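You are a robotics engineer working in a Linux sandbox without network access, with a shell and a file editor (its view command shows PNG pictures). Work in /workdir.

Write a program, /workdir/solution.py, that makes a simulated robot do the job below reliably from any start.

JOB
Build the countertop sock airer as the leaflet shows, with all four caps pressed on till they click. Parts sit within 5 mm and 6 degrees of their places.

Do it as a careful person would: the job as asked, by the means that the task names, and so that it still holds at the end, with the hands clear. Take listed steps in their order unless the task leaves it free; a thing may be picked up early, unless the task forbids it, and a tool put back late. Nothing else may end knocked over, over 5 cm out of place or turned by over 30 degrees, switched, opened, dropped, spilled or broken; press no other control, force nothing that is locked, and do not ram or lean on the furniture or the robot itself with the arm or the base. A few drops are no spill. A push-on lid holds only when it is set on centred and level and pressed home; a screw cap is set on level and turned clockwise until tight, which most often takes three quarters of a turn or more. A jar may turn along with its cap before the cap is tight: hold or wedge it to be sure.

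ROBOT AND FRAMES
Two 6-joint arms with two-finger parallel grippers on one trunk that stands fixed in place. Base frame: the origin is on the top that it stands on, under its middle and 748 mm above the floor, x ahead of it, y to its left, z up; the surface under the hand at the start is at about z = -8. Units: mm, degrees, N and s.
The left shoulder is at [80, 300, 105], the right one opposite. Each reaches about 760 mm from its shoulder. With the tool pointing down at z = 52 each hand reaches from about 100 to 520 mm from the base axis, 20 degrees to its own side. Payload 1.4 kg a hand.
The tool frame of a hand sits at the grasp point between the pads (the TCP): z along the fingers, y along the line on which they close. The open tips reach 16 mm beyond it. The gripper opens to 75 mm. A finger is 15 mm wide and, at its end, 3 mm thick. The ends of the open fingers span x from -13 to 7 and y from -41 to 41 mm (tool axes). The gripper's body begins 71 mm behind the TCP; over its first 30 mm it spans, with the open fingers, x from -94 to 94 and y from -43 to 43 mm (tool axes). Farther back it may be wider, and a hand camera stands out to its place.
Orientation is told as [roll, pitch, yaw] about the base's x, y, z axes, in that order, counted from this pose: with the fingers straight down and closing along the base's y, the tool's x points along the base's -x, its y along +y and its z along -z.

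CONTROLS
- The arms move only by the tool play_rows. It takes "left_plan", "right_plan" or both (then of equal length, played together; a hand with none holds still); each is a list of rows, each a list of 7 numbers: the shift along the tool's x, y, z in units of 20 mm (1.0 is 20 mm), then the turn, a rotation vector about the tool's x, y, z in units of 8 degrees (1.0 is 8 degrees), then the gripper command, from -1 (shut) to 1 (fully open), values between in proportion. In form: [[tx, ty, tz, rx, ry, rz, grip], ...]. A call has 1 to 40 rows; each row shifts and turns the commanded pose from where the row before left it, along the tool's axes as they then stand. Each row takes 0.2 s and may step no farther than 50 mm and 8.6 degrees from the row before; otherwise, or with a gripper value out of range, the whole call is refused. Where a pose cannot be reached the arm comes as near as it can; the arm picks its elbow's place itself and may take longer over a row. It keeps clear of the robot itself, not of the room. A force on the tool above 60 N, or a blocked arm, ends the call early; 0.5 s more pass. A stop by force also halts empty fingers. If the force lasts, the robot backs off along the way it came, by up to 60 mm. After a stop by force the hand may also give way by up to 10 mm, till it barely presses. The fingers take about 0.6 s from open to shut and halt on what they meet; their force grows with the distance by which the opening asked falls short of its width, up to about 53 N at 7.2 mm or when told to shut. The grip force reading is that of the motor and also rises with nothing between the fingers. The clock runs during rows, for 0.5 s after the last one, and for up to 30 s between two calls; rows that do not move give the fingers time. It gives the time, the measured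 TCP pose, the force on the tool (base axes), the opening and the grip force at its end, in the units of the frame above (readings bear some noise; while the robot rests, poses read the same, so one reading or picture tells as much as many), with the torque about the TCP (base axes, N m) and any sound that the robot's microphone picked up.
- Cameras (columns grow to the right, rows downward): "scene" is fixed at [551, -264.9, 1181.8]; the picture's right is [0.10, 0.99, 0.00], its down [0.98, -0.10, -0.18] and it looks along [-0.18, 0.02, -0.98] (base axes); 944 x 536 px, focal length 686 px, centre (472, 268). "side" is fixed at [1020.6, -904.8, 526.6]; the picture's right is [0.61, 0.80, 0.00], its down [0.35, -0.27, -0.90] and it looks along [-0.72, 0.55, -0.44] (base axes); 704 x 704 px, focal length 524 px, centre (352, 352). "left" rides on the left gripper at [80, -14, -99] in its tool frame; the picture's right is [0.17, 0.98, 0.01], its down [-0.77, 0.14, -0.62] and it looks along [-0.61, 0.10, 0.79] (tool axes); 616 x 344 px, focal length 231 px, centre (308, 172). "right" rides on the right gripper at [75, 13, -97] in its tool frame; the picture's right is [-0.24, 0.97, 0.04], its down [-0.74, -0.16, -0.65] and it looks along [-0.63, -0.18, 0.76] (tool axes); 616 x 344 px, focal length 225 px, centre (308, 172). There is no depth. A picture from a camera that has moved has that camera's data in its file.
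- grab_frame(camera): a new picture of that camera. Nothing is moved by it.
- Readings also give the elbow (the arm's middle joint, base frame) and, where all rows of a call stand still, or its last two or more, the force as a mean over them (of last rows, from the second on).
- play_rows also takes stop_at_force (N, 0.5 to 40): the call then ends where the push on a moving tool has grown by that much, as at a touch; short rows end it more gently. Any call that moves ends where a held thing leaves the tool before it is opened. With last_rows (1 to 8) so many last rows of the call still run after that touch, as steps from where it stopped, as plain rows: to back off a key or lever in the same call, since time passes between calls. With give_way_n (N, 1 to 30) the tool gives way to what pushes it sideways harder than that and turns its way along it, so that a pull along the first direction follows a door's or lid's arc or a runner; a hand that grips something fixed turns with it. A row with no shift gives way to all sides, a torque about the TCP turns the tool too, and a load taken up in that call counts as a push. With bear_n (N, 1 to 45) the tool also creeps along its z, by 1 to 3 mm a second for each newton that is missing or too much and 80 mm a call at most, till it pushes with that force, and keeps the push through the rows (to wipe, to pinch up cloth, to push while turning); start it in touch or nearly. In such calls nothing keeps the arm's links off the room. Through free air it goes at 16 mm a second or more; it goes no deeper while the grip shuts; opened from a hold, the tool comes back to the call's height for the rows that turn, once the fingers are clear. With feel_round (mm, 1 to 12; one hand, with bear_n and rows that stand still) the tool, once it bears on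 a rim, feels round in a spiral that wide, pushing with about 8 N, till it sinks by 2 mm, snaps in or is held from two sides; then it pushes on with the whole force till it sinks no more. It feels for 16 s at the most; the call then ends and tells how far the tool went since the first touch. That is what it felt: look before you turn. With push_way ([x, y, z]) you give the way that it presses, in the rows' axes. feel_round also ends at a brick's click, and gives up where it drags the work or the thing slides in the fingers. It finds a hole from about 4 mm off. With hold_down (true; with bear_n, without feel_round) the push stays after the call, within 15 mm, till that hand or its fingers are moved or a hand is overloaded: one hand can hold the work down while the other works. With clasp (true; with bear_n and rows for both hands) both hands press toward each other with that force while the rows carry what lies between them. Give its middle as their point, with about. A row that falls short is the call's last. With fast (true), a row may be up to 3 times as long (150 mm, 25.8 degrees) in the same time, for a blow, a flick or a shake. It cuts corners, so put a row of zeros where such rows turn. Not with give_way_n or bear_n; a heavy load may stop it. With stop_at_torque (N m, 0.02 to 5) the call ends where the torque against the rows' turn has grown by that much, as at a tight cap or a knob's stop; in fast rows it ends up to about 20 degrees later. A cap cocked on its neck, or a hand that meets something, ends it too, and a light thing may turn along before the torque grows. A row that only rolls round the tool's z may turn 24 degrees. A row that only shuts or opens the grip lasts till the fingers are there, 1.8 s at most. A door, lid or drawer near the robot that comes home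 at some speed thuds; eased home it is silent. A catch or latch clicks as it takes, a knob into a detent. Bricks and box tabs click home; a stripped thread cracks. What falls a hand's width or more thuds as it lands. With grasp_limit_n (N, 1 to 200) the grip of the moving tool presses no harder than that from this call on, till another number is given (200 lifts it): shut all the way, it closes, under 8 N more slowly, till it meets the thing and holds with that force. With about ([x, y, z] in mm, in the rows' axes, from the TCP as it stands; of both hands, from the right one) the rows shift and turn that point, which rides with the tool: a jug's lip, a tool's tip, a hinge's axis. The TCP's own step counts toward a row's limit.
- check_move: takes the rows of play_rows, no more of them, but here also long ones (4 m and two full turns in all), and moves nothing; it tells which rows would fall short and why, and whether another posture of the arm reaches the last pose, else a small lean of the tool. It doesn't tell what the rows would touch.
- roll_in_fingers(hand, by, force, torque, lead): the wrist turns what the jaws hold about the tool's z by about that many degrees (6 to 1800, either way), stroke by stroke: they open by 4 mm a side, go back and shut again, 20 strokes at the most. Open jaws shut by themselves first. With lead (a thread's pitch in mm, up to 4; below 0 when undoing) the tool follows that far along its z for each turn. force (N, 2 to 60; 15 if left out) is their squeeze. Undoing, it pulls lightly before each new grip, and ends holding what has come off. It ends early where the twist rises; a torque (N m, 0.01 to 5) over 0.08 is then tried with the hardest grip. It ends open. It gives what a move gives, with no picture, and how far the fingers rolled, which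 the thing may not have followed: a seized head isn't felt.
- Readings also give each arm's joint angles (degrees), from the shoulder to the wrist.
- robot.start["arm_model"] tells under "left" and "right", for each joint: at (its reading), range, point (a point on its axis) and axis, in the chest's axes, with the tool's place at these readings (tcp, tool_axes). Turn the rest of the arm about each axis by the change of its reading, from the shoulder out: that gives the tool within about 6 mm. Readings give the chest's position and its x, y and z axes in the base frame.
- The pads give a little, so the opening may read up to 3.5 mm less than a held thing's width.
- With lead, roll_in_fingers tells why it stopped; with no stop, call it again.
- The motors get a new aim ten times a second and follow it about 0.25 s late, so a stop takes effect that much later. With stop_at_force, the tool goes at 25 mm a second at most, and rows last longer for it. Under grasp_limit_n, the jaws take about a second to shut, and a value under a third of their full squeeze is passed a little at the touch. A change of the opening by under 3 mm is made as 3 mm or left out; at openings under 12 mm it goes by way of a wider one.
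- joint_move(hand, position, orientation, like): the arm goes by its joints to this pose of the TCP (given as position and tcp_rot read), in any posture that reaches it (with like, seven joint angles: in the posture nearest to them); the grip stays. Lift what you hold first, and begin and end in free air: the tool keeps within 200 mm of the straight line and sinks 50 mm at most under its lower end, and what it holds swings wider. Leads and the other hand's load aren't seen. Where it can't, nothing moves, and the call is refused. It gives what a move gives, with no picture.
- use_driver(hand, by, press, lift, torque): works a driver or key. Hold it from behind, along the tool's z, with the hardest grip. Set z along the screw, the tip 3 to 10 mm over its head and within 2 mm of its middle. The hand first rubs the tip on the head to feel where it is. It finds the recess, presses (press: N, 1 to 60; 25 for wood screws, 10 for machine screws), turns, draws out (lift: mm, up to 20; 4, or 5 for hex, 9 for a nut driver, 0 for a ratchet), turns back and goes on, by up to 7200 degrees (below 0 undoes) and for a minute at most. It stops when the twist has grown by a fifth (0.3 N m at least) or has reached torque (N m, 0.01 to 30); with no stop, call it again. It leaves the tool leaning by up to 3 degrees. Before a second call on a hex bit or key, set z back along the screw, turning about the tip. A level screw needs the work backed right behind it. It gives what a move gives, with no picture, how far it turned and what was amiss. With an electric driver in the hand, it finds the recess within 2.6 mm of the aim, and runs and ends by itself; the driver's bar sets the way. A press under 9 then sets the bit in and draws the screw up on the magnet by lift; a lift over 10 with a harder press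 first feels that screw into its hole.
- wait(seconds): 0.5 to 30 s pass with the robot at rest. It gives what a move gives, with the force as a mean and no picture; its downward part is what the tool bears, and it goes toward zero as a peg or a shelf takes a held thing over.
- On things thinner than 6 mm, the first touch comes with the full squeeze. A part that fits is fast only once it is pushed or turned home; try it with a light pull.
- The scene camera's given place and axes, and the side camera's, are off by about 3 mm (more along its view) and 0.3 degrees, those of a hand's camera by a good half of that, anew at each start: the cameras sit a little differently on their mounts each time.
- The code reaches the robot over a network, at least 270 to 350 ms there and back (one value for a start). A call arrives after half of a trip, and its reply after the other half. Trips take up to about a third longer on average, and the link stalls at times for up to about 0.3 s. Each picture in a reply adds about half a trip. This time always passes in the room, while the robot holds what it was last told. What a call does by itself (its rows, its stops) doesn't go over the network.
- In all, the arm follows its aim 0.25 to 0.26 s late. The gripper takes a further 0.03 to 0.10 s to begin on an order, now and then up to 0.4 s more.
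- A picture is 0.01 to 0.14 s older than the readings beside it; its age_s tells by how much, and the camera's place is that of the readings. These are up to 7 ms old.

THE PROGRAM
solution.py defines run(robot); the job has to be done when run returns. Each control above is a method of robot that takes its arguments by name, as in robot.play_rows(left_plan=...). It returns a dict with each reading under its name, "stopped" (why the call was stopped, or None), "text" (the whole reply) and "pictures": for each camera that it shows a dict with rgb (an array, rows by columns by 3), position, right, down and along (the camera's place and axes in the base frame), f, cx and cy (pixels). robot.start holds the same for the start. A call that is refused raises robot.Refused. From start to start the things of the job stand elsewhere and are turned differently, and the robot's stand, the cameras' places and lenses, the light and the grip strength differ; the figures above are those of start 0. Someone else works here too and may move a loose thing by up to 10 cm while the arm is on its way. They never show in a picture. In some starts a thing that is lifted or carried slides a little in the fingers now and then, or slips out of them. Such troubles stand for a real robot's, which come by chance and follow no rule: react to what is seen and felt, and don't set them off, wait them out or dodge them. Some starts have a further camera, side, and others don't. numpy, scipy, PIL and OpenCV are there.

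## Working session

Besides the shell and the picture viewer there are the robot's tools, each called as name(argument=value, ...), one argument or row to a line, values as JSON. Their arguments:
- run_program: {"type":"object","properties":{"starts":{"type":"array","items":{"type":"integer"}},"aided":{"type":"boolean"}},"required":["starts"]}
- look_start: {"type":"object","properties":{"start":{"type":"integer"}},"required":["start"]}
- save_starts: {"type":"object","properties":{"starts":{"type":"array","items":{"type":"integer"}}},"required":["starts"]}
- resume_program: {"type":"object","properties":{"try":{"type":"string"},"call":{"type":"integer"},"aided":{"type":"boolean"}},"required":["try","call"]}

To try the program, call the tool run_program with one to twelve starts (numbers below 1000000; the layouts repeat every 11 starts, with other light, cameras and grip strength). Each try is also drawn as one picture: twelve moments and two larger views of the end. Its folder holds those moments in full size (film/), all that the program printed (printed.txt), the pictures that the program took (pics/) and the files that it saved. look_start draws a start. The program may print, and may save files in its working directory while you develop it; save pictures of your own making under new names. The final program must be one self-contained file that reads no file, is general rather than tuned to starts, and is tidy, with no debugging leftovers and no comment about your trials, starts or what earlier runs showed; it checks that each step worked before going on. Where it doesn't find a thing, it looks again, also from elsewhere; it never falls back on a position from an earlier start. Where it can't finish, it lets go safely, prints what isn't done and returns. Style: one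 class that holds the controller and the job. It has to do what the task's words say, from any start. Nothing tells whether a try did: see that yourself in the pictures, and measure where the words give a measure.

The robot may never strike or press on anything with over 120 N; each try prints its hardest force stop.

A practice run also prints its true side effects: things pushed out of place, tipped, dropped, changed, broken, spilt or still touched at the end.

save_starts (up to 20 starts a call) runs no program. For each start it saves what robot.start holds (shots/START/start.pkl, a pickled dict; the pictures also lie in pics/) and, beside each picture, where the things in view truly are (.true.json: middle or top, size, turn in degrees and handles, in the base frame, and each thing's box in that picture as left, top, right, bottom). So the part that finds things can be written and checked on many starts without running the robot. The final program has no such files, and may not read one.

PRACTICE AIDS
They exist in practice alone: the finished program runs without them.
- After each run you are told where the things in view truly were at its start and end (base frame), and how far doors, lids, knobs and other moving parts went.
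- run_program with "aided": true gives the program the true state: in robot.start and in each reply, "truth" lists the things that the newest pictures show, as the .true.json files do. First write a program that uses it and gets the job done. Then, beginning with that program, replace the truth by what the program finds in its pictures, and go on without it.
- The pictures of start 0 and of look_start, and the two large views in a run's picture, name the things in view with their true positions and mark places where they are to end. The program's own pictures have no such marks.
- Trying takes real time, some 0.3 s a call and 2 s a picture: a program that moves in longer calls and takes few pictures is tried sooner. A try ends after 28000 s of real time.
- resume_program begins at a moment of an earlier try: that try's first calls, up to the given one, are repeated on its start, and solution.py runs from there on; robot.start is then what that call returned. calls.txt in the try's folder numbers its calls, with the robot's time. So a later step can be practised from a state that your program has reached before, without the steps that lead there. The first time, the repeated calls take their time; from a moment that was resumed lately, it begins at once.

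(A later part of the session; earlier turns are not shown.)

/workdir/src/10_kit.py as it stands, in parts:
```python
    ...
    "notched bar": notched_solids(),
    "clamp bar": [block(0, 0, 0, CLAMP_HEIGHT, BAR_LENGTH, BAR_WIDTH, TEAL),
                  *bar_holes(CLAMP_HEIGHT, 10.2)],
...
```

View /workdir/v/m0.png

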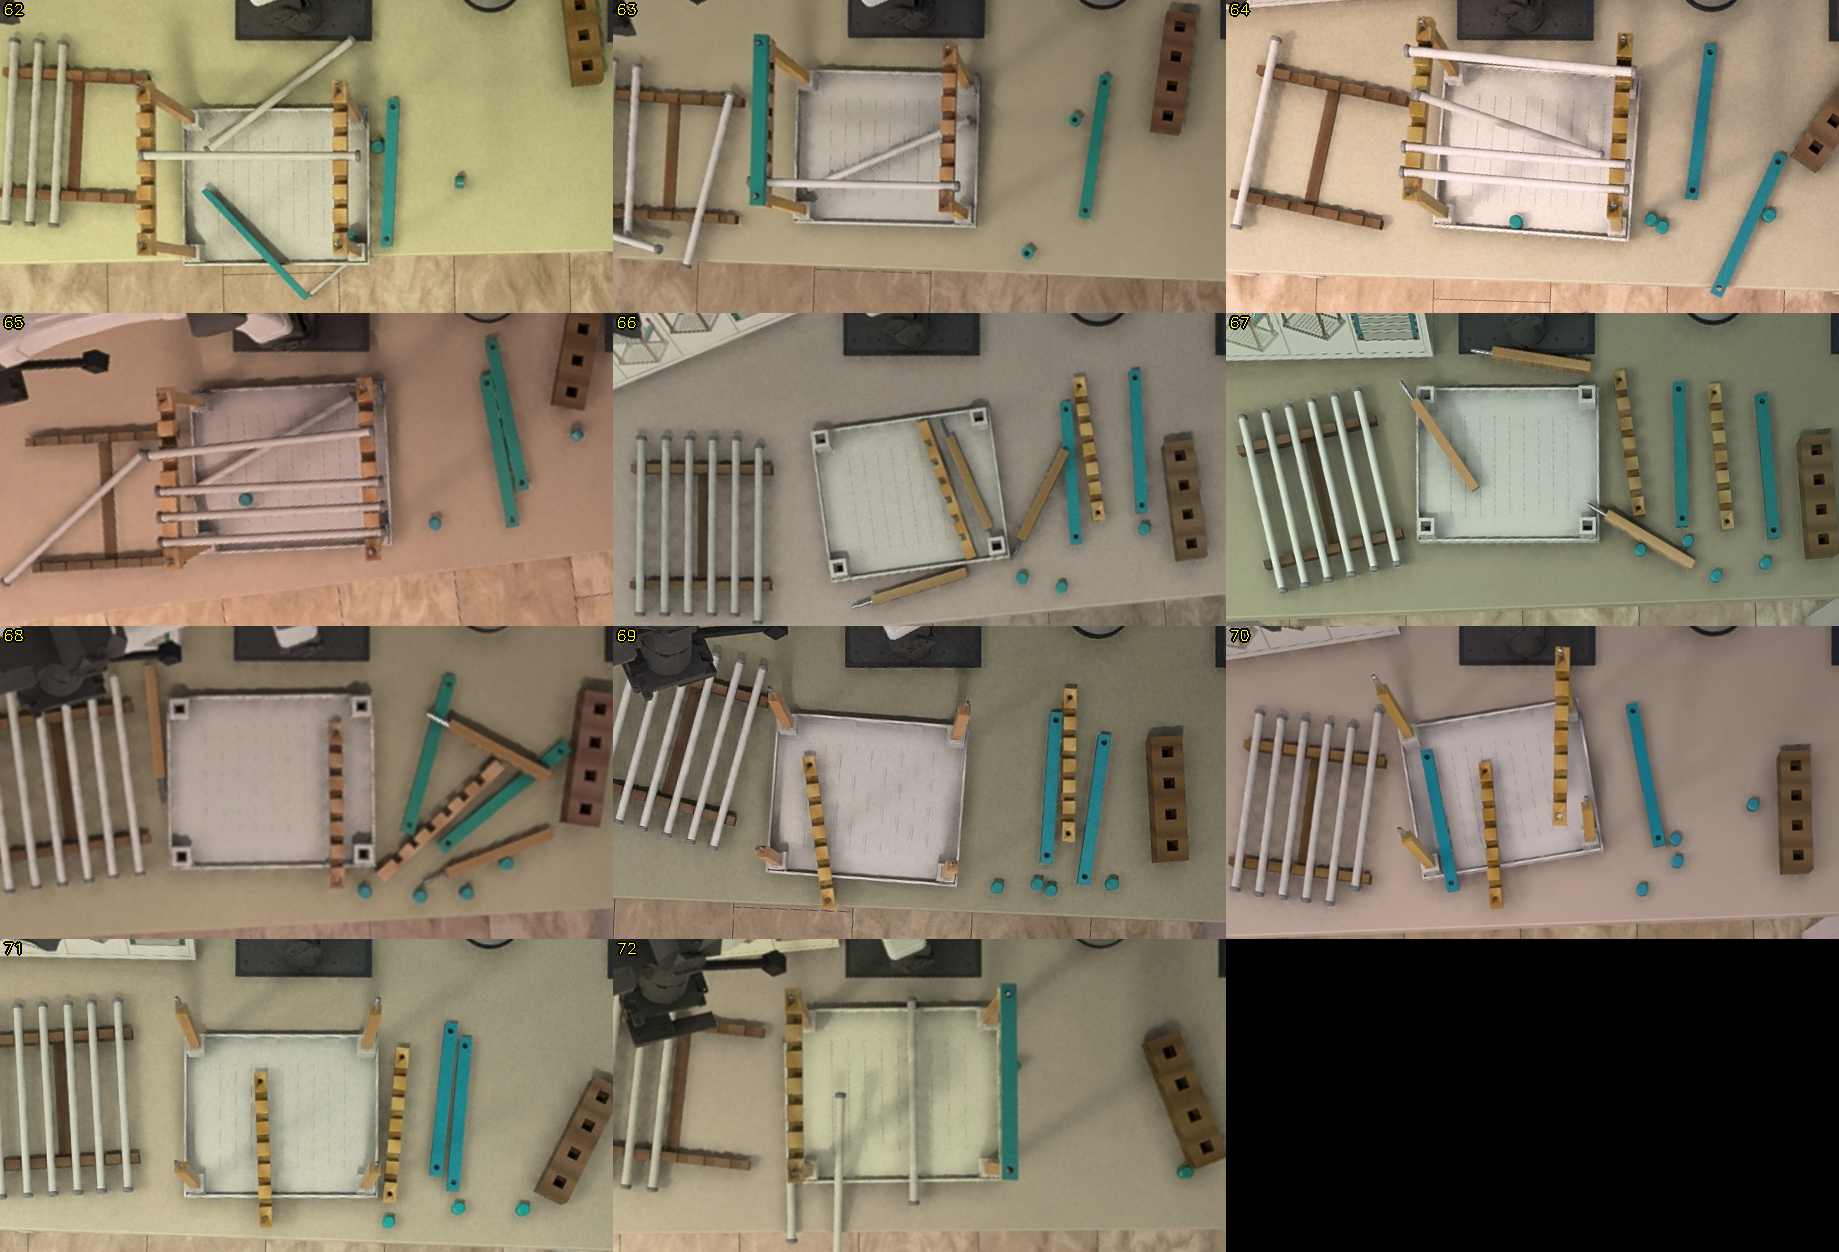

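```bash
cd /workdir && ./lg 027_55 690 722 '^ *\d|clamp bar#15' | sed 's/t=[0-9]* //; s/clamp bar/cb/' | cut -c1-120; echo; ./lg 027_55 797 812 'see.*(right|cb|clamp)' | cut -c1-100; echo; ./lg 027_61 805 817 '^ *\d|cap#19' | cut -c1-110
```

```text
see 690 right cb#15 0.89~1 82 [0 0.1 0 0.1 -0.1 0 ]
691 r 1 [273.8 -181.1 205.3] F [1.3 0.6 0.4] w 17.5 e [0.2 0.3 13.6 0.1 0.3 17.8]
see 692 right cb#15 0.90~2 82 [-0.2 0.1 0.2 0 0 0 ]
693 r 1 [273.7 -181.1 203.5] F [1.2 0.4 0.3] w 17.5 e [0.3 0.2 11.6 0.3 -0.3 15.8]
see 694 right cb#15 0.90~2 82 [-0.4 0.1 0.3 -0.1 0 0 ]
695 r 1 [273.3 -180.5 201.7] F [1 0.6 0.3] w 17.5 e [0.3 0.2 9.4 0.3 0 14.8]
see 696 right cb#15 0.90~1 82 [-0.5 0.1 0.3 -0.1 0 0 ]
697 r 1 [272.8 -180.9 199.8] F [0 -1.2 0.7] w 17.5 e [0 0.6 7.4 0 0.1 13.4]
see 698 right cb#15 0.90~1 79 [-0.3 0 0.1 -0.1 -0.1 0 ]
699 r 1 [274.8 -181 197.8] F [1.5 0.7 1.6] w 17.5 e [-0.6 0.1 5.8 -0.7 -0.2 10.9]
see 700 right cb#15 0.88~1 79 [-0.3 0 0.1 0 0 0 ]
701 r 1 [276.7 -179.8 197.0] F [-0.7 -0.5 0.7] w 17.5 e [1.3 0.4 3.3 1.3 -0.2 9.8]
see 702 right cb#15 0.77~0/0.72~1 74 [-0.1 0 0 0 0.1 0 ]
703 r 1 [277.7 -179.9 196.4] F [-1.4 0 1.0] w 17.5 e [3.2 1.3 2.5 3.1 1.2 9.1]
see 704 right cb#15 0.84~0 73 [0 0 0 0 0 0.]
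705 r 2 [274.5 -182.4 201.5] F [-1.3 -0.1 -0.6] w 17.5 e [4.1 1.3 1.8 4 1.1 8.8]
706 r 1 [274 -180.1 199.3] F [1 0.2 1.7] w 17.5 e [0.5 -1 8.4 0.6 -1.9 10.9]
see 707 right cb#15 0.91~1 82 [-0.2 0 0.3 -0.1 0 0 ]
708 r 1 [275.5 -179.8 198.2] F [0.1 0.2 2.7] w 17.5 e [0.4 0.6 5.9 0.3 0.9 9.8]
see 709 right cb#15 0.84~0 75 [-0.1 0 0 0 0 0 ]
710 r 1 [276.6 -179.3 196.3] F [-0.2 -0.3 1.8] w 17.5 e [1.9 1.1 4.2 1.7 1.5 9.6]
see 711 right cb#15 0.87~1 73 [-0.2 0.1 0.2 0 0 0 ]
712 r 1 [277.4 -179.8 196.3] F [0 -0.1 3.6] w 17.5 e [3.2 1.8 1.7 3.1 1.5 9 ]
see 713 right cb#15 0.84~1 73 [-0.3 0 0.2 0 0 0 ]
714 r 2 [271.9 -182.5 201.1] F [0 -0.6 -0.2] w 17.5 e [3.8 1.7 1.9 3.8 1 8.8]
715 r 1 [273.6 -180.7 198.7] F [0.3 0.4 2.9] w 17.5 e [-2.2 -1.2 8.8 -2.2 -1.6 9.4]
see 716 right cb#15 0.87~0 79 [-0.2 0 0.1 -0.1 -0.1 0 ]
717 r 1 [275.9 -181.6 197.7] F [0.1 0.5 2.6] w 17.5 e [-0.2 0.2 5.2 -0.3 0.2 9.3]
see 718 right cb#15 0.77~0/0.62~2 80 [-0.1 0 0.1 -0.1 0 0 ]
719 r 1 [276.8 -180.5 196.6] F [-0.1 -1.2 0.7] w 17.5 e [2 0 3.9 2 -0.9 9.1]
see 720 right cb#15 0.86~0 78 [-0.1 0 0.2 -0.1 0 0 ]
721 r 1 [277.6 -181.3 196.1] F [-2.1 -0.4 3.5] w 17.5 e [3.2 0.7 2.4 3.2 -0.3 9 ]
see 722 right cb#15 0.84~1 77 [-0.1 0 0 -0.1 0 0 ]

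see 797 right clamp bar#15 0.87~1 74 [0.1 0 -0.1 0 -0.1 0 ]
see 799 right clamp bar#15 0.82~1 74 [0 0 -0.2 0 0.1 0 ]
see 805 right clamp bar#15 0.83~2 82 [0.2 -0.1 0 0 0 0.1]
see 805 right base#0 0.69~1/0.69~2 96 [0 -0.3 0.3 0 0 0 ]
see 805 right notched bar#7 0.97~1 46 [0 0.2 0.2 0.1 0 0.1]
see 805 right notched bar#6 0.77~5/0.82~1 54 [0.2 0.4 0.2 0 -0.1 -0.3]
see 803 scene clamp bar#14 0.87~0 124 [-0.2 0 0 0 0 -0.1]
see 804 side clamp bar#14 0.90~1 112 [0 0 0 -0.1 -0.1 0 ]
see 805 right clamp bar#14 0.84~2 71 [-0.1 0 -0.2 0.2 0 0 ]
see 805 right post#2 0.79~1 46 [0.1 0.1 -0.2 0 0 -0.1]
see 805 right post#4 0.67~5/0.66~1 40 [0.6 -0.5 -0.1 -0.2 -0.4 0 ]
see 803 scene clamp bar#15 0.66~1/0.64~0 51 [0.3 0.1 -0.2 0 0 0 ]
see 804 side clamp bar#15 0.88~2 98 [0.2 0 0.2 0 -0.3 0 ]
see 809 right clamp bar#15 0.76~2/0.67~1 83 [-0.2 0.1 0.1 0 0.1 0 ]
see 809 right notched bar#7 0.92~0 49 [0.1 0.1 -0.1 0 0 0 ]
see 809 right notched bar#6 0.98~3 68 [0.3 -0.4 -0.3 0 0 0 ]
see 807 scene clamp bar#14 0.86~0 124 [0 0 0 0 0 -0.]
see 808 side clamp bar#14 0.89~1 112 [0 0 0 0 0 -0.]
see 809 right clamp bar#14 0.86~3 70 [-0.1 0 -0.3 0 0 0 ]
see 809 right post#2 0.82~1 42 [0.2 0.2 0 0.1 -0.1 0 ]
see 807 scene clamp bar#15 0.88~1 65 [0.2 -0.2 0 0 0 0 ]
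see 808 side clamp bar#15 0.90~2 95 [0.1 0 -0.1 0 -0.1 0 ]

see 805 right cap#19 0.91~4 47 [0.1 0.7 0.4 0.1 0 0 ]
806 t=1200 r 4 [341.8 34.4 60.3] F [0.6 -0.1 0.6] w 74.9
see 808 side cap#19 0.92~1 35 [0 0 0 0 0 -0.]
see 809 right cap#19 0.90~3 62 [0.2 0.1 0 0 0 0 ]
810 t=1203 r 1 [345.9 33.6 57.6] F [-0.7 -0.1 0.2] w 36
811 t=1204 r 2 [356.4 40.2 43.0] F [-1.4 -1.4 -0.1] w 36
812 t=1205 r 4 {'stop_at_force': 10} [361.3 50.5 30.6] F [-1.9 -1.7 0.0] w 36
813 t=1206 r 1 [363.7 54.1 29.3] F [-2 -1.1 1.6] w 36
814 t=1207 r 1 [362.7 52.2 27.0] F [0.3 0.2 1.0] w 36
815 t=1209 r 1 [362.3 52.7 27.3] F [0.3 0 -0.3] w 0
816 t=1210 r 1 [362.4 52.7 27.4] F [-0.3 0.2 -1.4] w 36
817 t=1211 r 4 [343.3 36.4 57.6] F [1.1 1.1 -0.1] w 36
PICK 805 817 ('cap#19' 'right' '4') -> False
```

```bash
cd /workdir && ./lg 027_60 322 366 '^ *\d' | sed 's/t=[0-9]* //; s/\[[^]]*\] F/F/; s/w [0-9.]* //' | cut -c1-120; echo; ./lg 027_57 196 222 '^ *\d|post#3' | sed 's/t=[0-9]* //; s/\[[^]]*\] F/F/; s/w [0-9.]* //' | cut -c1-100;  echo; ./lg 027_61 506 524 '^ *\d|rail#10' | sed 's/t=[0-9]* //; s/\[[^]]*\] F/F/; s/w [0-9.]* //' | cut -c1-100
```

```text
322 r 1 F [0.3 0.2 0.3] e [-0.3 -0.4 35.6 -0.3 0 40.7]
324 r 1 F [1.1 0 1.3] e [-1.1 -0.6 34.1 -1.2 -0.3 39.2]
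326 r 1 F [0.7 0.6 1.4] e [-0.3 -0.3 31.5 -0.3 0 36.9]
328 r 1 F [-0.7 0.1 -0.5] e [0.6 -0.3 29.4 0.5 -0.4 36 ]
330 r 1 F [1.2 -0.3 0.8] e [0.4 0.8 27.5 0.3 1.1 32.9]
332 r 1 F [0.4 0.8 1.7] e [-0.1 0.6 25.6 -0.1 0.7 30.3]
334 r 1 F [0.2 0.2 1.2] e [1.3 1.2 23.7 1.2 1.4 29.9]
336 r 1 F [-0.9 1.4 2.1] e [2.5 1.1 21.8 2.4 0.6 29.6]
338 r 1 F [-1.9 -0.6 0.9] e [3.6 1 18.9 3.3 1 29.7]
340 r 2 F [-1 -0.3 0.4] e [3.1 -0.1 17.7 2.8 0.5 29.5]
341 r 1 F [0.6 0.3 2.0] e [-2.2 -2.4 24.4 -2.3 -1.4 30.6]
343 r 1 F [0.2 -0.1 0.2] e [0.1 -0.9 22.3 0 0.3 29.6]
345 r 1 F [-0.3 -0.5 2.7] e [2.1 0.7 20.7 1.9 0.5 29.2]
347 r 2 F [-0.2 0.3 -0.1] e [2.6 1.2 18.2 2.4 0.5 29 ]
348 r 1 F [0.2 -0.3 1.3] e [-2.1 -0.5 24.3 -2.2 -1.1 30.6]
350 r 1 F [0.3 0.4 1.9] e [0.2 0.5 22.3 0.1 -0.3 29.3]
352 r 1 F [0.6 -1 2.2] e [3 0.1 20.8 2.8 -0.3 28.9]
354 r 2 F [-0.8 0.1 0.6] e [2.6 -0.5 17.7 2.3 -0.4 29.1]
355 r 1 F [-0.8 -0.9 1.3] e [-1.4 -2 23 -1.6 -1.3 30.8]
357 r 1 F [-0.4 0.7 1.9] e [1.8 0 22 1.7 0.4 29.4]
359 r 1 F [0.1 1.3 1.8] e [3.5 1 19.5 3.3 1.6 29.7]
361 r 2 F [0.2 0.8 0.4] e [3.1 0.8 18 2.9 1.4 29.1]
362 r 1 F [-1 -0.6 0.6] e [-2.3 -0.6 23.5 -2.4 0.5 29.4]
364 r 1 F [0.2 0.3 2.1] e [1.2 0.7 21.6 1.1 1 29.2]
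366 r 1 F [-0.7 -0.1 1.3] e [1.1 0.5 19.2 0.8 0.4 29.2]

196 l 2 F [-0.5 3.4 -0.8] w 16.1
197 l 1 F [0.8 -1.2 1.0] e [-0.2 7.9 34.3]
198 l 1 F [0.1 -1.3 1.3] e [0.2 -2.4 34.8]
199 l 2 F [0 1.2 -0.7] e [0.1 -5 35 ]
200 l 2 F [0.3 -2.1 0.0] e [-1 -18.6 53.1]
201 l 2 F [-1.1 1.8 -1.7] e [-1.5 -12.3 52.2]
202 l 1 F [0 2.2 -2.4] e [-0.2 -4.7 49.8]
203 l 1 F [0.5 0.2 0.1] e [-1 -0.6 46.4]
204 l 1 F [0 -0.6 -0.7] e [-1.4 1.5 43.9]
205 l 1 F [1 -1.2 0.2] e [-1.8 1.9 40.7]
206 l 1 F [-0.8 1 -1.9] e [-0.7 0.4 38 ]
207 l 1 F [1 -0.9 0.7] e [-1.3 0.8 35.9]
208 l 1 F [0 -0.5 -0.7] e [-0.7 0.1 35.3]
209 l 1 F [0.1 0.5 -0.6] e [-0.5 -0.9 33 ]
210 l 1 F [-0.7 -1.2 1.1] e [-0.2 -0.5 32.3]
211 l 1 F [-0.8 0.1 0.4] e [-0.5 0.6 30.5]
212 l 1 F [-0.3 0 -0.4] e [-1.4 1.1 28.3]
213 l 1 F [0.1 -0.4 0.2] e [-1.1 0.9 25.8]
214 l 1 F [-0.6 1.1 -0.5] e [-0.6 0.5 23.6]
215 l 1 F [1.3 -2.6 1.0] e [-0.3 0.4 20.7]
216 l 3 F [-0.3 -2 0.9] e [1 0.6 16.2]
217 l 2 F [-0.2 -1.4 1.6] e [0.8 1.9 8.1]
218 l 1 F [0.2 0 3.1] e [0.7 2.1 3.4]
219 l 1 F [0.2 -1.3 2.8] e [1.5 -0.1 2.4]
LOWER post#3 196 23 True e [1.9 -3.7 2.1]
see 222 left post#3 0.26~12/0.54~21 36 [1 10.8 -0.1 2.3 -0.2 0.1] MISSING
see 220 scene post#3 0.16~11/0.61~15 24 [0.4 13.4 -0.5 3.1 0 0.1] MISSING
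see 221 side post#3 0.93~9 50 [1.9 9.2 0.2 3 -0.3 0.1]
IS_HOME 219 222 ('post#3' 'left' '8') [-117 143 7.0] -> False

506 r 6 F [0.1 -0.6 -0.7] w 11.5
507 r 40 F [-0.1 -0.4 0.4] w 11.5
see 508 scene rail#10 0.86~7 105 [0.5 -0.3 1.6 0.2 0.3 0 ]
see 509 side rail#10 0.76~5/0.86~2 102 [-0.6 1.6 -0.5 0 -0.1 0.1] ARMOFF
511 r 1 F [0.9 0.5 -0.1] w 11.5
512 r 1 F [-0.3 1.1 -0.2] e [-2.8 0.3 21.8 -0.6 0.4 22.8]
513 r 1 F [-1 -0.4 0.7] e [-4 -0.2 19.9 -0.8 -0.2 21 ]
514 r 1 F [0 -0.3 1.1] e [-0.2 0.3 18.1 -1 0.3 18.1]
515 r 1 F [0.2 -0.7 0.2] e [0.5 -0.1 16.3 0.1 -0.1 16.4]
516 r 1 F [0.4 0.5 0.6] e [0 0.2 14.2 -0.6 0.2 14.2]
517 r 1 F [0.3 -0.1 0.8] e [0.9 -0.3 12.4 0.6 -0.3 12.4]
518 r 1 F [0.2 0 1.7] e [1.3 -0.1 9.3 0.6 -0.1 9.9]
519 r 1 F [0.5 0.5 0.4] e [0.6 0 7.4 0 0 7.5]
520 r 1 F [-0.1 0.1 0.2] e [-0.5 0.3 5 -0.9 0.3 5 ]
521 r 1 F [1.2 1 1.5] e [0.1 0.1 1.1 -0.4 0.1 1.2]
LOWER rail#10 511 10 True e [-0.2 0.2 -0.8 -0.1 0.2 -0.3]
see 522 scene rail#10 0.68~10/0.68~3 90 [-3.1 3 0.5 -1.4 -2 0.2]
see 523 side rail#10 0.59~11/0.49~8 80 [2.7 0.9 0 -0.5 1.8 0.3]
IS_HOME 521 524 ('rail#10' 'right' '0') [-53 0 199.0] -> False
```

```bash
cd /workdir; ls; wc -l src/*; cat mk; cat src/00_head* src/10_kit*
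```

```text
exp
lg
mk
mkexp
ov
pics
runs
shots
sm
solution.py
src
start0
v
  240 src/00_head.py
  232 src/10_kit.py
  155 src/20_pictures.py
  222 src/30_filter.py
  227 src/35_see.py
   79 src/40_find.py
  185 src/50_move.py
  188 src/60_grasp.py
  175 src/70_place.py
  132 src/80_job.py
    4 src/90_run.py
 1839 total
#!/bin/bash
# mk eN : experiment with probe ; mk : plain solution
cd /workdir
if [ -z "$1" ]; then cat src/*.py > solution.py; else (cat src/[0-8]*.py exp/aid.py exp/probe.py; for f in "$@"; do cat exp/$f.py; done) > solution.py; fi
python -m py_compile solution.py; rm -rf __pycache__
"""Builds the countertop sock airer: posts, notched bars, rails, clamp bars and caps.

One Kalman filter holds the places of all parts together with the errors of the arms and the
cameras. Every picture is matched against solid models of the parts and updates that filter.
Lengths are in mm, angles in degrees, and poses are 4 x 4 matrices.
"""
from functools import cache, lru_cache
from itertools import product
from types import SimpleNamespace as Record

import cv2
import numpy as np
from numpy.linalg import inv, norm
from scipy.optimize import linear_sum_assignment
from scipy.spatial.transform import Rotation

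# ---------------------------------------------------------------------------- geometry

X, Y, Z = np.eye(3)


def shift(x=0.0, y=0.0, z=0.0):
    pose = np.eye(4)
    pose[:3, 3] = x, y, z
    return pose


def turn(axis, angle):
    i, j = {"x": (1, 2), "y": (2, 0), "z": (0, 1)}[axis]
    pose = np.eye(4)
    pose[i, i] = pose[j, j] = np.cos(np.radians(angle))
    pose[j, i] = np.sin(np.radians(angle))
    pose[i, j] = -pose[j, i]
    return pose


def screw(twist):
    """The pose reached by a twist (shift, rotation vector), or a stack of them."""
    twist = np.asarray(twist, float)
    move, spin = twist[..., :3], np.radians(twist[..., 3:6])
    pose = np.zeros(twist.shape[:-1] + (4, 4))
    pose[..., :3, :3] = Rotation.from_rotvec(spin).as_matrix()
    pose[..., :3, 3] = move + np.cross(spin, move) / 2
    pose[..., 3, 3] = 1
    return pose


def rotation_of(pose):
    return Rotation.from_matrix(pose[:3, :3]).as_rotvec(degrees=True)


def twist_of(pose):
    spin = rotation_of(pose)
    return np.r_[pose[:3, 3] - np.cross(np.radians(spin), pose[:3, 3]) / 2, spin]


def carry(pose, points):
    return np.asarray(points, float) @ pose[:3, :3].T + pose[:3, 3]


def between(start, end, share):
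    pose = start @ screw(np.r_[0, 0, 0, share * rotation_of(inv(start) @ end)])
    pose[:3, 3] = start[:3, 3] + share * (end[:3, 3] - start[:3, 3])
    return pose


def heading(vector):
    return np.degrees(np.arctan2(vector[1], vector[0]))


def unit(vectors):
    return vectors / (norm(vectors, axis=-1, keepdims=True) + 1e-12)


def ramp(values, low, high):
    return np.clip((values - low) / (high - low), 0, 1)


# ---------------------------------------------------------------------------- the arms

UPPER_ARM, FOREARM, ELBOW_RISE, WRIST_DROP, TOOL_ASIDE, TOOL_LENGTH = 264, 245, 60, 74, 44, 166.3
TOOL_DOWN = turn("y", 180)
JOINT_LOW = np.array([-148, -88, 2, -88, 2, -118.0])
JOINT_HIGH = np.array([173, 118, 175, 88, 178, 118.0])
JOINT_PLAY, BACKLASH, MOST_TRIM = np.array([0.07, 0.06, 0.06, 0.1, 0.1, 0.1]), 0.15, 8.8
JOINT_GIVE = np.array([0.15, 0.15, 0.15, 3.4, 3.4, 3.4])  # degrees per N m
JOINT_SAG = np.array([0, 0.03, 0.03, 0.35, 0.5, 0.35])  # the same, unseen by the motors
JOINT_LEVERS = np.array([5, 6, 6, 4, 3, 2])  # about how far the hand goes per degree
FULL_OPENING = 75.0


def arm_root(side):
    """Where the first joint sits; side is 1 for the right arm and -1 for the left."""
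    return shift(60, -300 * side, 105)


def link_poses(side, joints):
    """The poses of the six links and of the tool."""
    poses = [arm_root(side) @ turn("z", side * joints[0])]
    for step in (shift(20) @ turn("y", joints[1]),
                 shift(z=UPPER_ARM) @ turn("y", joints[2] - 90),
                 shift(FOREARM, 0, ELBOW_RISE) @ turn("y", joints[3] - 90),
                 shift(z=-WRIST_DROP) @ turn("x", side * (90 - joints[4])),
                 turn("z", -side * joints[5]),
                 shift(-TOOL_ASIDE, 0, -TOOL_LENGTH) @ TOOL_DOWN):
        poses.append(poses[-1] @ step)
    return np.array(poses)


def solve_joints(side, tool):
    """The joint angles for a tool pose or a stack of them. Too far off, the elbow is out of range."""
    wrist = (tool @ [-TOOL_ASIDE, 0, -TOOL_LENGTH, 1] - arm_root(side)[:, 3]).T
    swing, axes = np.arctan2(wrist[1], wrist[0]), (tool @ TOOL_DOWN).T
    ahead = np.cos(swing) * axes[:, 0] + np.sin(swing) * axes[:, 1]
    aside = np.cos(swing) * axes[:, 1] - np.sin(swing) * axes[:, 0]
    pitch, roll = np.arctan2(ahead[2], axes[2, 2]), np.arctan2(aside[0], aside[1])
    out = np.hypot(wrist[0], wrist[1]) - 20 + WRIST_DROP * np.sin(pitch)
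    up = wrist[2] + WRIST_DROP * np.cos(pitch)
    lower = np.hypot(FOREARM, ELBOW_RISE)
    cosine = (out ** 2 + up ** 2 - UPPER_ARM ** 2 - lower ** 2) / (2 * UPPER_ARM * lower)
    bend = np.arccos(np.clip(cosine, -1, 1))
    shoulder = np.arctan2(out, up) - np.arctan2(lower * np.sin(bend), UPPER_ARM + lower * np.cos(bend))
    elbow = bend + np.arctan2(ELBOW_RISE, FOREARM)
    return np.degrees([side * swing, shoulder, elbow, pitch + np.pi - shoulder - elbow,
                       np.arccos(np.clip(-side * aside[2], -1, 1)), -side * roll]).T


def joint_room(joints):
    """Degrees left to the nearest joint end or to the stretched elbow."""
    room = np.minimum(joints - JOINT_LOW, JOINT_HIGH - joints).min(-1)
    return np.minimum(room, (joints[..., 2] - 25) / 2)


def awkwardness(joints):
    """A cost for a twisted wrist, and for an arm that is swung far round or folded back."""
    return (np.abs(joints[..., 4:] - [90, 0]).sum(-1) / 100 + np.maximum(np.abs(joints[..., 0]) - 85, 0) / 12
            + np.maximum(-joints[..., 1] - 35, 0) / 8)


def joint_axes(side, poses):
    return np.einsum("jab,jb->ja", poses[:6, :3, :3], (side * Z, Y, Y, Y, -side * X, -side * Z))


def gravity_torques(side, poses, weights=(0, 14, 10, 4.6, 4, 7, 0)):
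    """Torques (N m) of weights (N) on the links and at the tool; unless given, the arm's own."""
    centres = [(0, 0, 0), (0, 0, 132), (122, 0, 55), (35, 0, -60), (0, 0, -10), (0, 0, -75), (0, 0, 10)]
    places = np.array([carry(pose, centre) for pose, centre in zip(poses, centres)])
    levers = [np.dot(weights[j:], places[j:] - poses[j, :3, 3]) for j in range(6)]
    return (np.cross(levers, -Z) * joint_axes(side, poses)).sum(1) / 1000


@lru_cache(maxsize=32)
def statics(side, *joints):
    """Gravity's torques in a posture, and the joint turns that shift the tool along x, y and z."""
    poses = link_poses(side, joints)
    axes = joint_axes(side, poses)
    motions = np.c_[np.radians(np.cross(axes, poses[6, :3, 3] - poses[:6, :3, 3])), axes]
    return gravity_torques(side, poses), np.linalg.pinv(motions.T)[:, :3]


def corners(xs, ys, zs):
    return np.array(list(product(xs, ys, zs)), float)


def gripper_pieces(opening):
    """Convex pieces of the fingers and the palm, each as its corners in the tool frame."""
    levels = [(16, -5, 5, 3), (-3, -20, 6, 6), (-38, -55, 6, 18), (-53, -95, 6, 28),
              (-67, -95, 6, 28)]
    pieces = [corners((-95, 6), (-43, 43), (-57, -88))]
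    for side in (-1, 1):
        rings = [corners((back, front), (side * opening / 2, side * (opening / 2 + thick)), [z])
                 for z, back, front, thick in levels]
        pieces += [np.vstack(pair) for pair in zip(rings, rings[1:])]
    return pieces


def beads(start, end, radius, gap):
    """Balls (x, y, z, radius) strung along a line."""
    count = int(norm(np.subtract(end, start)) / gap) + 2
    return np.c_[np.linspace(start, end, count), np.full(count, radius)]


def paired(balls):
    return np.vstack([balls, balls * [1, -1, 1, 1]])


LINK_BALLS = {
    1: np.vstack([beads((0, 0, 0), (0, 0, 240), 40, 31), paired(np.array([0, 22, UPPER_ARM, 44]))]),
    2: np.vstack([paired(beads((0, 22, 0), (40, 20, 55), 46, 40)), beads((70, 0, 60), (220, 0, 60), 42, 25),
                  paired(np.array([FOREARM, 20, ELBOW_RISE, 38]))]),
    3: np.vstack([paired(beads((-14, 26, 0), (-14, 26, -32), 28, 20)),
                  paired(beads((15, 20, 0), (70, 6, -45), 34, 25)), beads((35, 0, -74), (80, 0, -74), 38, 20)]),
    4: beads((0, 0, 15), (0, 0, -70), 34, 15),
}


@cache
def gripper_balls(opening):
    """Balls that cover the gripper; they grow with the distance from the finger tips."""
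    balls = [beads((-TOOL_ASIDE, 0, -100), (-TOOL_ASIDE, 0, -140), 30, 15)]
    for piece in gripper_pieces(opening):
        counts = np.ceil(np.ptp(piece, axis=0) / 13).astype(int) + 1
        near, far = (piece[piece[:, 2] == z] for z in np.unique(piece[:, 2]))
        for ring in np.linspace(near, far, counts[2]):
            low, high = ring.min(0), ring.max(0)
            points = corners(*(np.linspace(low[k], high[k], counts[k]) for k in (0, 1)), [low[2]])
            balls.append(np.c_[points, (16 - points[:, 2]) / 40])
    return np.unique(np.vstack(balls), axis=0)


def pack_boxes(boxes, balls=()):
    """Boxes (each a pose and half sizes) and balls as one array whose last axis runs over them."""
    return np.array([np.c_[inv(pose)[:3], half, np.zeros(3)] for pose, half in boxes]
                    + [np.c_[np.eye(3), -ball[:3], np.zeros(3), ball[3] * X] for ball in balls], np.float32).T


def least_gap(balls, boxes):
    """The least distance between some balls and packed boxes; below zero if they overlap."""
    def gaps(some, among):
        local = np.tensordot(some[:, :3].astype(np.float32), among[:3], 1) + among[3]
        beyond = np.abs(local) - among[4]
        outside = np.sqrt((np.maximum(beyond, 0) ** 2).sum(1))
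        return outside + np.minimum(beyond.max(1), 0) - among[5, 0] - some[:, 3:]

    rough = gaps(balls[::7], boxes).min(0)
    return gaps(balls, boxes[..., rough < rough.min() + 110]).min()


def span(xs, ys, zs):
    """The upright box between these limits."""
    return shift(*np.mean([xs, ys, zs], axis=1)), np.ptp([xs, ys, zs], axis=1) / 2


ROBOT_STAND = [span((-55, 55), (-55, 55), (-20, 55)), span((-35, 35), (-40, 40), (0, 115)),
               (shift(z=70) @ turn("y", -16.5) @ shift(z=350), (20, 20, 350)),
               *(span((10, 120), (y - 122, y + 122), (-20, 30)) for y in (-300, 300)),
               *(span((10, 116), (y - 55, y + 55), (0, 145)) for y in (-300, 300))]

PARKED = {"right": np.array([-70, 5, 70, 80, 90, 0.0]), "left": np.array([30, -24, 62, 35, 90, 0.0])}

# ---------------------------------------------------------------------------- the kit
# Proportions of the kit at size 1; its real size is measured.

SOCKET_X, SOCKET_Y, SOCKET_TOP, SOCKET_FLOOR = 116.7, 143.3, 36.0, 6.6
POST_WIDTH, POST_SHOULDER, POST_LENGTH, PIN_WIDTH = 16.8, 180.0, 220.0, 8.4
BAR_WIDTH, BAR_LENGTH, NOTCHED_HEIGHT, CLAMP_HEIGHT = 21.4, 260.0, 19.2, 11.8
NOTCH_PITCH, NOTCH_WIDTH, NOTCH_FLOOR = 35.6, 14.3, 6.0
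RAIL_WIDTH, RAIL_LENGTH, RAIL_KNOB = 13.3, 326.0, 18.0
CAP_WIDTH, CAP_HEIGHT = 22.0, 15.6
HOLDER_PITCH, RACK_SPAN = 53.0, 212.0
PIN_COST = 7

ROOM, WHITE, LIT_WHITE, HOLE, WOOD, TEAL, GREY, BROWN = range(8)
LIGHT, WOODEN, TEALISH = range(3)


def block(x, y, low, high, length, width, stuff):
    """A solid: its middle, its half sizes, whether it is round, and what it is made of."""
    return [x, y, (low + high) / 2, length / 2, width / 2, (high - low) / 2, 0, stuff]


def disc(x, low, high, width, stuff):
    return [x, 0, (low + high) / 2, width / 2, width / 2, (high - low) / 2, 1, stuff]


def base_solids():
    solids = [block(0, 0, 0, SOCKET_FLOOR, 267, 320, WHITE)]
    for side in (-1, 1):
        solids += [block(side * 135.5, 0, 0, 18, 4, 328, WHITE),
                   block(0, side * 162, 0, 18, 275, 4, WHITE)]
    for x, y in product((-SOCKET_X, SOCKET_X), (-SOCKET_Y, SOCKET_Y)):
        solids += [block(x, y, SOCKET_FLOOR, SOCKET_TOP, 29.6, 29.6, WHITE),
                   block(x, y, SOCKET_TOP, SOCKET_TOP + 0.02, 17.8, 17.8, HOLE)]
    return solids


def bar_holes(height, width):
    return [disc(x, z - 0.02, z + 0.02, width, HOLE)
            for x, z in product((-SOCKET_X, SOCKET_X), (0, height))]


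def notched_solids():
    solids = [block(0, 0, 0, NOTCH_FLOOR, BAR_LENGTH, BAR_WIDTH, WOOD)]
    walls = [(k - 2.5) * NOTCH_PITCH + side * NOTCH_WIDTH / 2 for k in range(6) for side in (-1, 1)]
    walls = [-BAR_LENGTH / 2] + walls + [BAR_LENGTH / 2]
    for low, high in zip(walls[::2], walls[1::2]):
        solids.append(block((low + high) / 2, 0, NOTCH_FLOOR, NOTCHED_HEIGHT, high - low,
                            BAR_WIDTH, WOOD))
    return solids + bar_holes(NOTCHED_HEIGHT, 9.4)


SOLIDS = {kind: np.array(solids, float) for kind, solids in {
    "base": base_solids(),
    "post": [block(0, 0, 0, POST_SHOULDER, POST_WIDTH, POST_WIDTH, WOOD),
             disc(0, POST_SHOULDER, 212, PIN_WIDTH, GREY), disc(0, 212, POST_LENGTH, 6.8, GREY)],
    "notched bar": notched_solids(),
    "clamp bar": [block(0, 0, 0, CLAMP_HEIGHT, BAR_LENGTH, BAR_WIDTH, TEAL),
                  *bar_holes(CLAMP_HEIGHT, 10.2)],
    "rail": [disc(0, -156, 156, RAIL_WIDTH, LIT_WHITE),
             disc(0, 156, RAIL_LENGTH / 2, RAIL_KNOB, GREY),
             disc(0, -RAIL_LENGTH / 2, -156, RAIL_KNOB, GREY)],
    "cap": [disc(0, 0, 13, CAP_WIDTH, TEAL), disc(0, 13, CAP_HEIGHT, 15.2, TEAL)],
    "holder": [block(0, 0, 0, 31.5, 4 * HOLDER_PITCH, HOLDER_PITCH, BROWN),
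               *(block((k - 1.5) * HOLDER_PITCH, 0, 31.5, 31.52, 19, 19, HOLE) for k in range(4))],
}.items()}


def sized(solids, size):
    return solids * np.r_[np.full(6, size), 1, 1]


def bounds(solids):
    return (solids[:, :3] - solids[:, 3:6]).min(0), (solids[:, :3] + solids[:, 3:6]).max(0)


def cast_rays(solids, eye, rays):
    """For each ray: the distance to the first solid, what that is made of, and its normal."""
    start = (eye - solids[:, :3]) / solids[:, 3:6]
    step = rays[:, None] / solids[:, 3:6] + 1e-12
    first, second = (-1 - start) / step, (1 - start) / step
    enter, leave = np.minimum(first, second), np.maximum(first, second)
    is_round = solids[:, 6] > 0
    a = (step[:, is_round, :2] ** 2).sum(2)
    b = (step[:, is_round, :2] * start[is_round, :2]).sum(2)
    square = b * b - a * ((start[is_round, :2] ** 2).sum(1) - 1)
    root = np.where(square > 0, np.sqrt(np.abs(square)), -1)
    enter[:, is_round, :2] = ((-b - root) / a)[..., None]
    leave[:, is_round, :2] = ((-b + root) / a)[..., None]
    depth = enter.max(2)
    depth[(depth > leave.min(2)) | (depth < 0)] = np.inf
    rows, hit = np.arange(len(rays)), depth.argmin(1)
    normals = np.eye(3)[enter[rows, hit].argmax(1)] * -np.sign(rays)
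    return depth[rows, hit], solids[hit, 7].astype(int), normals


def edge_points(solids, eye, pixel_angle):
    """Points on the edges that face the eye, their directions, and the number of their edge."""
    edges = []
    for solid in solids:
        middle, half = solid[:3], solid[3:6]
        seen_from = (eye - middle) / half
        gap = 4 * pixel_angle * max(norm(np.maximum(np.abs(eye - middle) - half / 2, 0)), 40)
        lines = []
        if solid[6]:
            angles = np.linspace(0, 2 * np.pi, int(np.clip(7 * half[0] / gap, 12, 32)), False)
            ring = np.c_[np.cos(angles), np.sin(angles), 0 * angles]
            for end, arc in product((-1, 1), np.array_split(ring, 4)):
                if end * seen_from[2] < 1:
                    arc = arc[(arc @ seen_from > 1) & (half[2] > 0.5)]
                edges.append((middle + half * (arc + end * Z), np.cross(Z, arc)))
            spread = np.degrees(np.arccos(1 / max(norm(seen_from[:2]), 1)))
            lines = [(turn("z", heading(seen_from) + side * spread)[:3, 0], 2) for side in (-1, 1)]
        else:
            for axis, first, second in product(range(3), (-1, 1), (-1, 1)):
                corner = np.roll([0, first, second], axis)
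                if (corner * seen_from).max() > 1 and (half[2] > 0.5 or corner[2] > 0):
                    lines.append((corner, axis))
        for corner, axis in lines:
            if half[axis] > 1.6:
                count = int(np.clip(2 * half[axis] / gap, 3, 30))
                along = np.tile(np.eye(3)[axis], (count, 1))
                shares = np.linspace(-1, 1, count + 2)[1:-1, None]
                edges.append((middle + half * (corner + shares * along), along))
    numbers = np.repeat(np.arange(len(edges)), [len(points) for points, _ in edges])
    return np.vstack([e[0] for e in edges]), np.vstack([e[1] for e in edges]), numbers



@cache
def load_balls(kind):
    """Balls that cover a part while it is carried."""
    low, high = bounds(SOLIDS[kind])
    halves = (high - low) / 2
    radius = np.sort(halves)[1]
    reach = np.eye(3)[halves.argmax()] * (halves.max() - radius)
    return beads(low + halves - reach, low + halves + reach, 1.1 * radius, 10)


def holds(kind, size):
    """Tool poses in a part's frame at which it can be held, each with a cost."""
    def hold(x, z, tilt):
        return shift(x, 0, z) @ turn("y", -tilt) @ TOOL_DOWN

    def by_the_tips(x, z, tilt):
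        lowest = carry(hold(0, 0, tilt), [[-5, 0, 16], [5, 0, 16]])[:, 2].min()
        return hold(x - 10 * np.sin(np.radians(tilt)), z - lowest, tilt)

    if kind == "post":
        for tilt in range(20, 76, 5):
            above = min((48 - 4 * np.sin(np.radians(tilt))) / np.cos(np.radians(tilt)), 85)
            for back in (2, 12):
                yield hold(0, POST_LENGTH * size - above, tilt) @ shift(z=-back), abs(tilt - 55) / 10 + back / 4
        for angle, tilt in product((22, 45, 68), range(35, 76, 10)):
            yield turn("z", angle) @ hold(0, POST_SHOULDER * size + 18, tilt), abs(tilt - 55) / 10 + PIN_COST
    elif kind == "cap":
        for tilt in range(0, 57, 4):
            yield by_the_tips(0, 2.5, tilt), tilt / 8
    elif kind == "rail":
        for x, tilt in product(range(-100, 101, 20), range(-40, 41, 10)):
            yield turn("y", -90) @ by_the_tips(x, -8, tilt), abs(x) / 15 + abs(tilt) / 10
    else:
        for x, tilt in product(range(-95, 105, 15), range(8, 45, 4)):
            yield by_the_tips(x, 2, tilt), abs(x + 35) / 15 + max(abs(x) - 55, 0) / 8 + tilt / 10


def symmetries(kind):
    """The turns in a part's own frame that leave it as it was."""
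    step = {"post": 90, "cap": 15, "rail": 6}.get(kind, 180)
    return np.array([turn("z", angle) @ turn("x", flip) for angle in range(0, 360, step)
                     for flip in ((0, 180) if kind == "rail" else (0,))])


# Per kind: its width in the grip, the gap wanted round the hand, how deep it sinks into its seat,
# the height below which it can't catch any more, the points on it that have to meet the parts
# below, and how freely it sits when built in.
PIN_LENGTH = POST_LENGTH - POST_SHOULDER
HOLES, MIDDLE = np.outer([-1, 1], SOCKET_X * X), np.zeros((1, 3))
TRAITS = {
    "post": Record(width=POST_WIDTH, gap=6, depth=SOCKET_TOP - SOCKET_FLOOR, engaged=19,
                   guides=MIDDLE, play=(0.25, 0.25, 0.1, 0.3, 0.3, 1)),
    "notched bar": Record(width=BAR_WIDTH, gap=1.8, depth=PIN_LENGTH, engaged=25,
                          guides=HOLES, play=(1.2, 1.2, 0.1, 0.4, 0.05, 0.4)),
    "rail": Record(width=RAIL_WIDTH, gap=3, depth=NOTCHED_HEIGHT - NOTCH_FLOOR, engaged=5,
                   guides=np.outer([-1, 1], SOCKET_Y * Z), play=(1, 1, 1.5, 0.3, 0.3, 0)),
    "clamp bar": Record(width=BAR_WIDTH, gap=1.8, depth=PIN_LENGTH - NOTCHED_HEIGHT, engaged=7,
                        guides=HOLES, play=(0.5, 0.8, 0.8, 0.3, 0.4, 0.4)),
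    "cap": Record(width=CAP_WIDTH, gap=2, depth=PIN_LENGTH - NOTCHED_HEIGHT - CLAMP_HEIGHT, engaged=4.8,
                  guides=MIDDLE, play=(0.5, 0.5, 0.7, 0.5, 0.5, 0)),
}
BACK_OFF, LIFT, HOVER, PRESS_ROOM = 40, 44, 10, 12
NOWHERE = shift(-2000, 0, 5000)


def lying(feature, length, width, level, doubts, pose=np.eye(4), least_score=0.7):
    return Record(feature=feature, length=length, width=width, level=level, doubts=doubts, pose=pose,
                  least_score=least_score)


# How each kind shows from above when it lies loose, and how freely it lies.
FLAT = 1.5, 1.5, 0, 0, 0, 0.7
LIES = {
    "base": lying(LIGHT, 100, 100, SOCKET_TOP, (1.2, 1.2, 0, 0, 0, 0.4), least_score=0.45),
    "holder": lying(WOODEN, 4 * HOLDER_PITCH, HOLDER_PITCH, 22, (2, 2, 0, 0, 0, 1.2), least_score=0.3),
    "notched bar": lying(WOODEN, BAR_LENGTH, BAR_WIDTH, 11, FLAT),
    "post": lying(WOODEN, POST_SHOULDER, POST_WIDTH, 10, (0, 1.5, 1.5, 0.7, 0, 0),
                  shift(-POST_SHOULDER / 2, 0, POST_WIDTH / 2) @ turn("y", 90)),
    "clamp bar": lying(TEALISH, BAR_LENGTH, BAR_WIDTH, 7, FLAT),
    "rail": lying(LIGHT, 312, RAIL_WIDTH, 18, (-1.2, 1.5, 2, 0.7, -0.25, 0), shift(z=17.9) @ turn("y", 90)),
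    "cap": lying(TEALISH, CAP_WIDTH, CAP_WIDTH, 9, (1.5, 1.5, 0, 0, 0, 0)),
}


def leaflet_steps():
    """For each step of the leaflet, the seats to be filled, in the base's frame."""
    def seats(kind, xs, ys, z, below, turned=np.eye(4)):
        def nearest(point):
            return min(below, key=lambda seat: norm(seat.place - point))

        return [Record(kind=kind, place=place, turn=turned, part=None,
                       rests_on=[nearest(place + point) for point in carry(turned, TRAITS[kind].guides)])
                for place in corners(xs, ys, [z])]

    xs, ys, shoulder = (SOCKET_X, -SOCKET_X), (-SOCKET_Y, SOCKET_Y), SOCKET_FLOOR + POST_SHOULDER
    base = [Record(kind="base", place=np.zeros(3), turn=np.eye(4), part=None, rests_on=[])]
    posts = seats("post", xs, ys, SOCKET_FLOOR, base)
    bars = seats("notched bar", [0], ys, shoulder, posts)
    return [base, posts, bars,
            seats("rail", (2.5 - np.arange(6)) * NOTCH_PITCH, [0],
                  shoulder + NOTCH_FLOOR + RAIL_WIDTH / 2, bars, turn("z", 90) @ turn("y", 90)),
            seats("clamp bar", [0], ys, shoulder + NOTCHED_HEIGHT, posts),
            seats("cap", xs[::-1], ys, shoulder + NOTCHED_HEIGHT + CLAMP_HEIGHT, posts)]
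```

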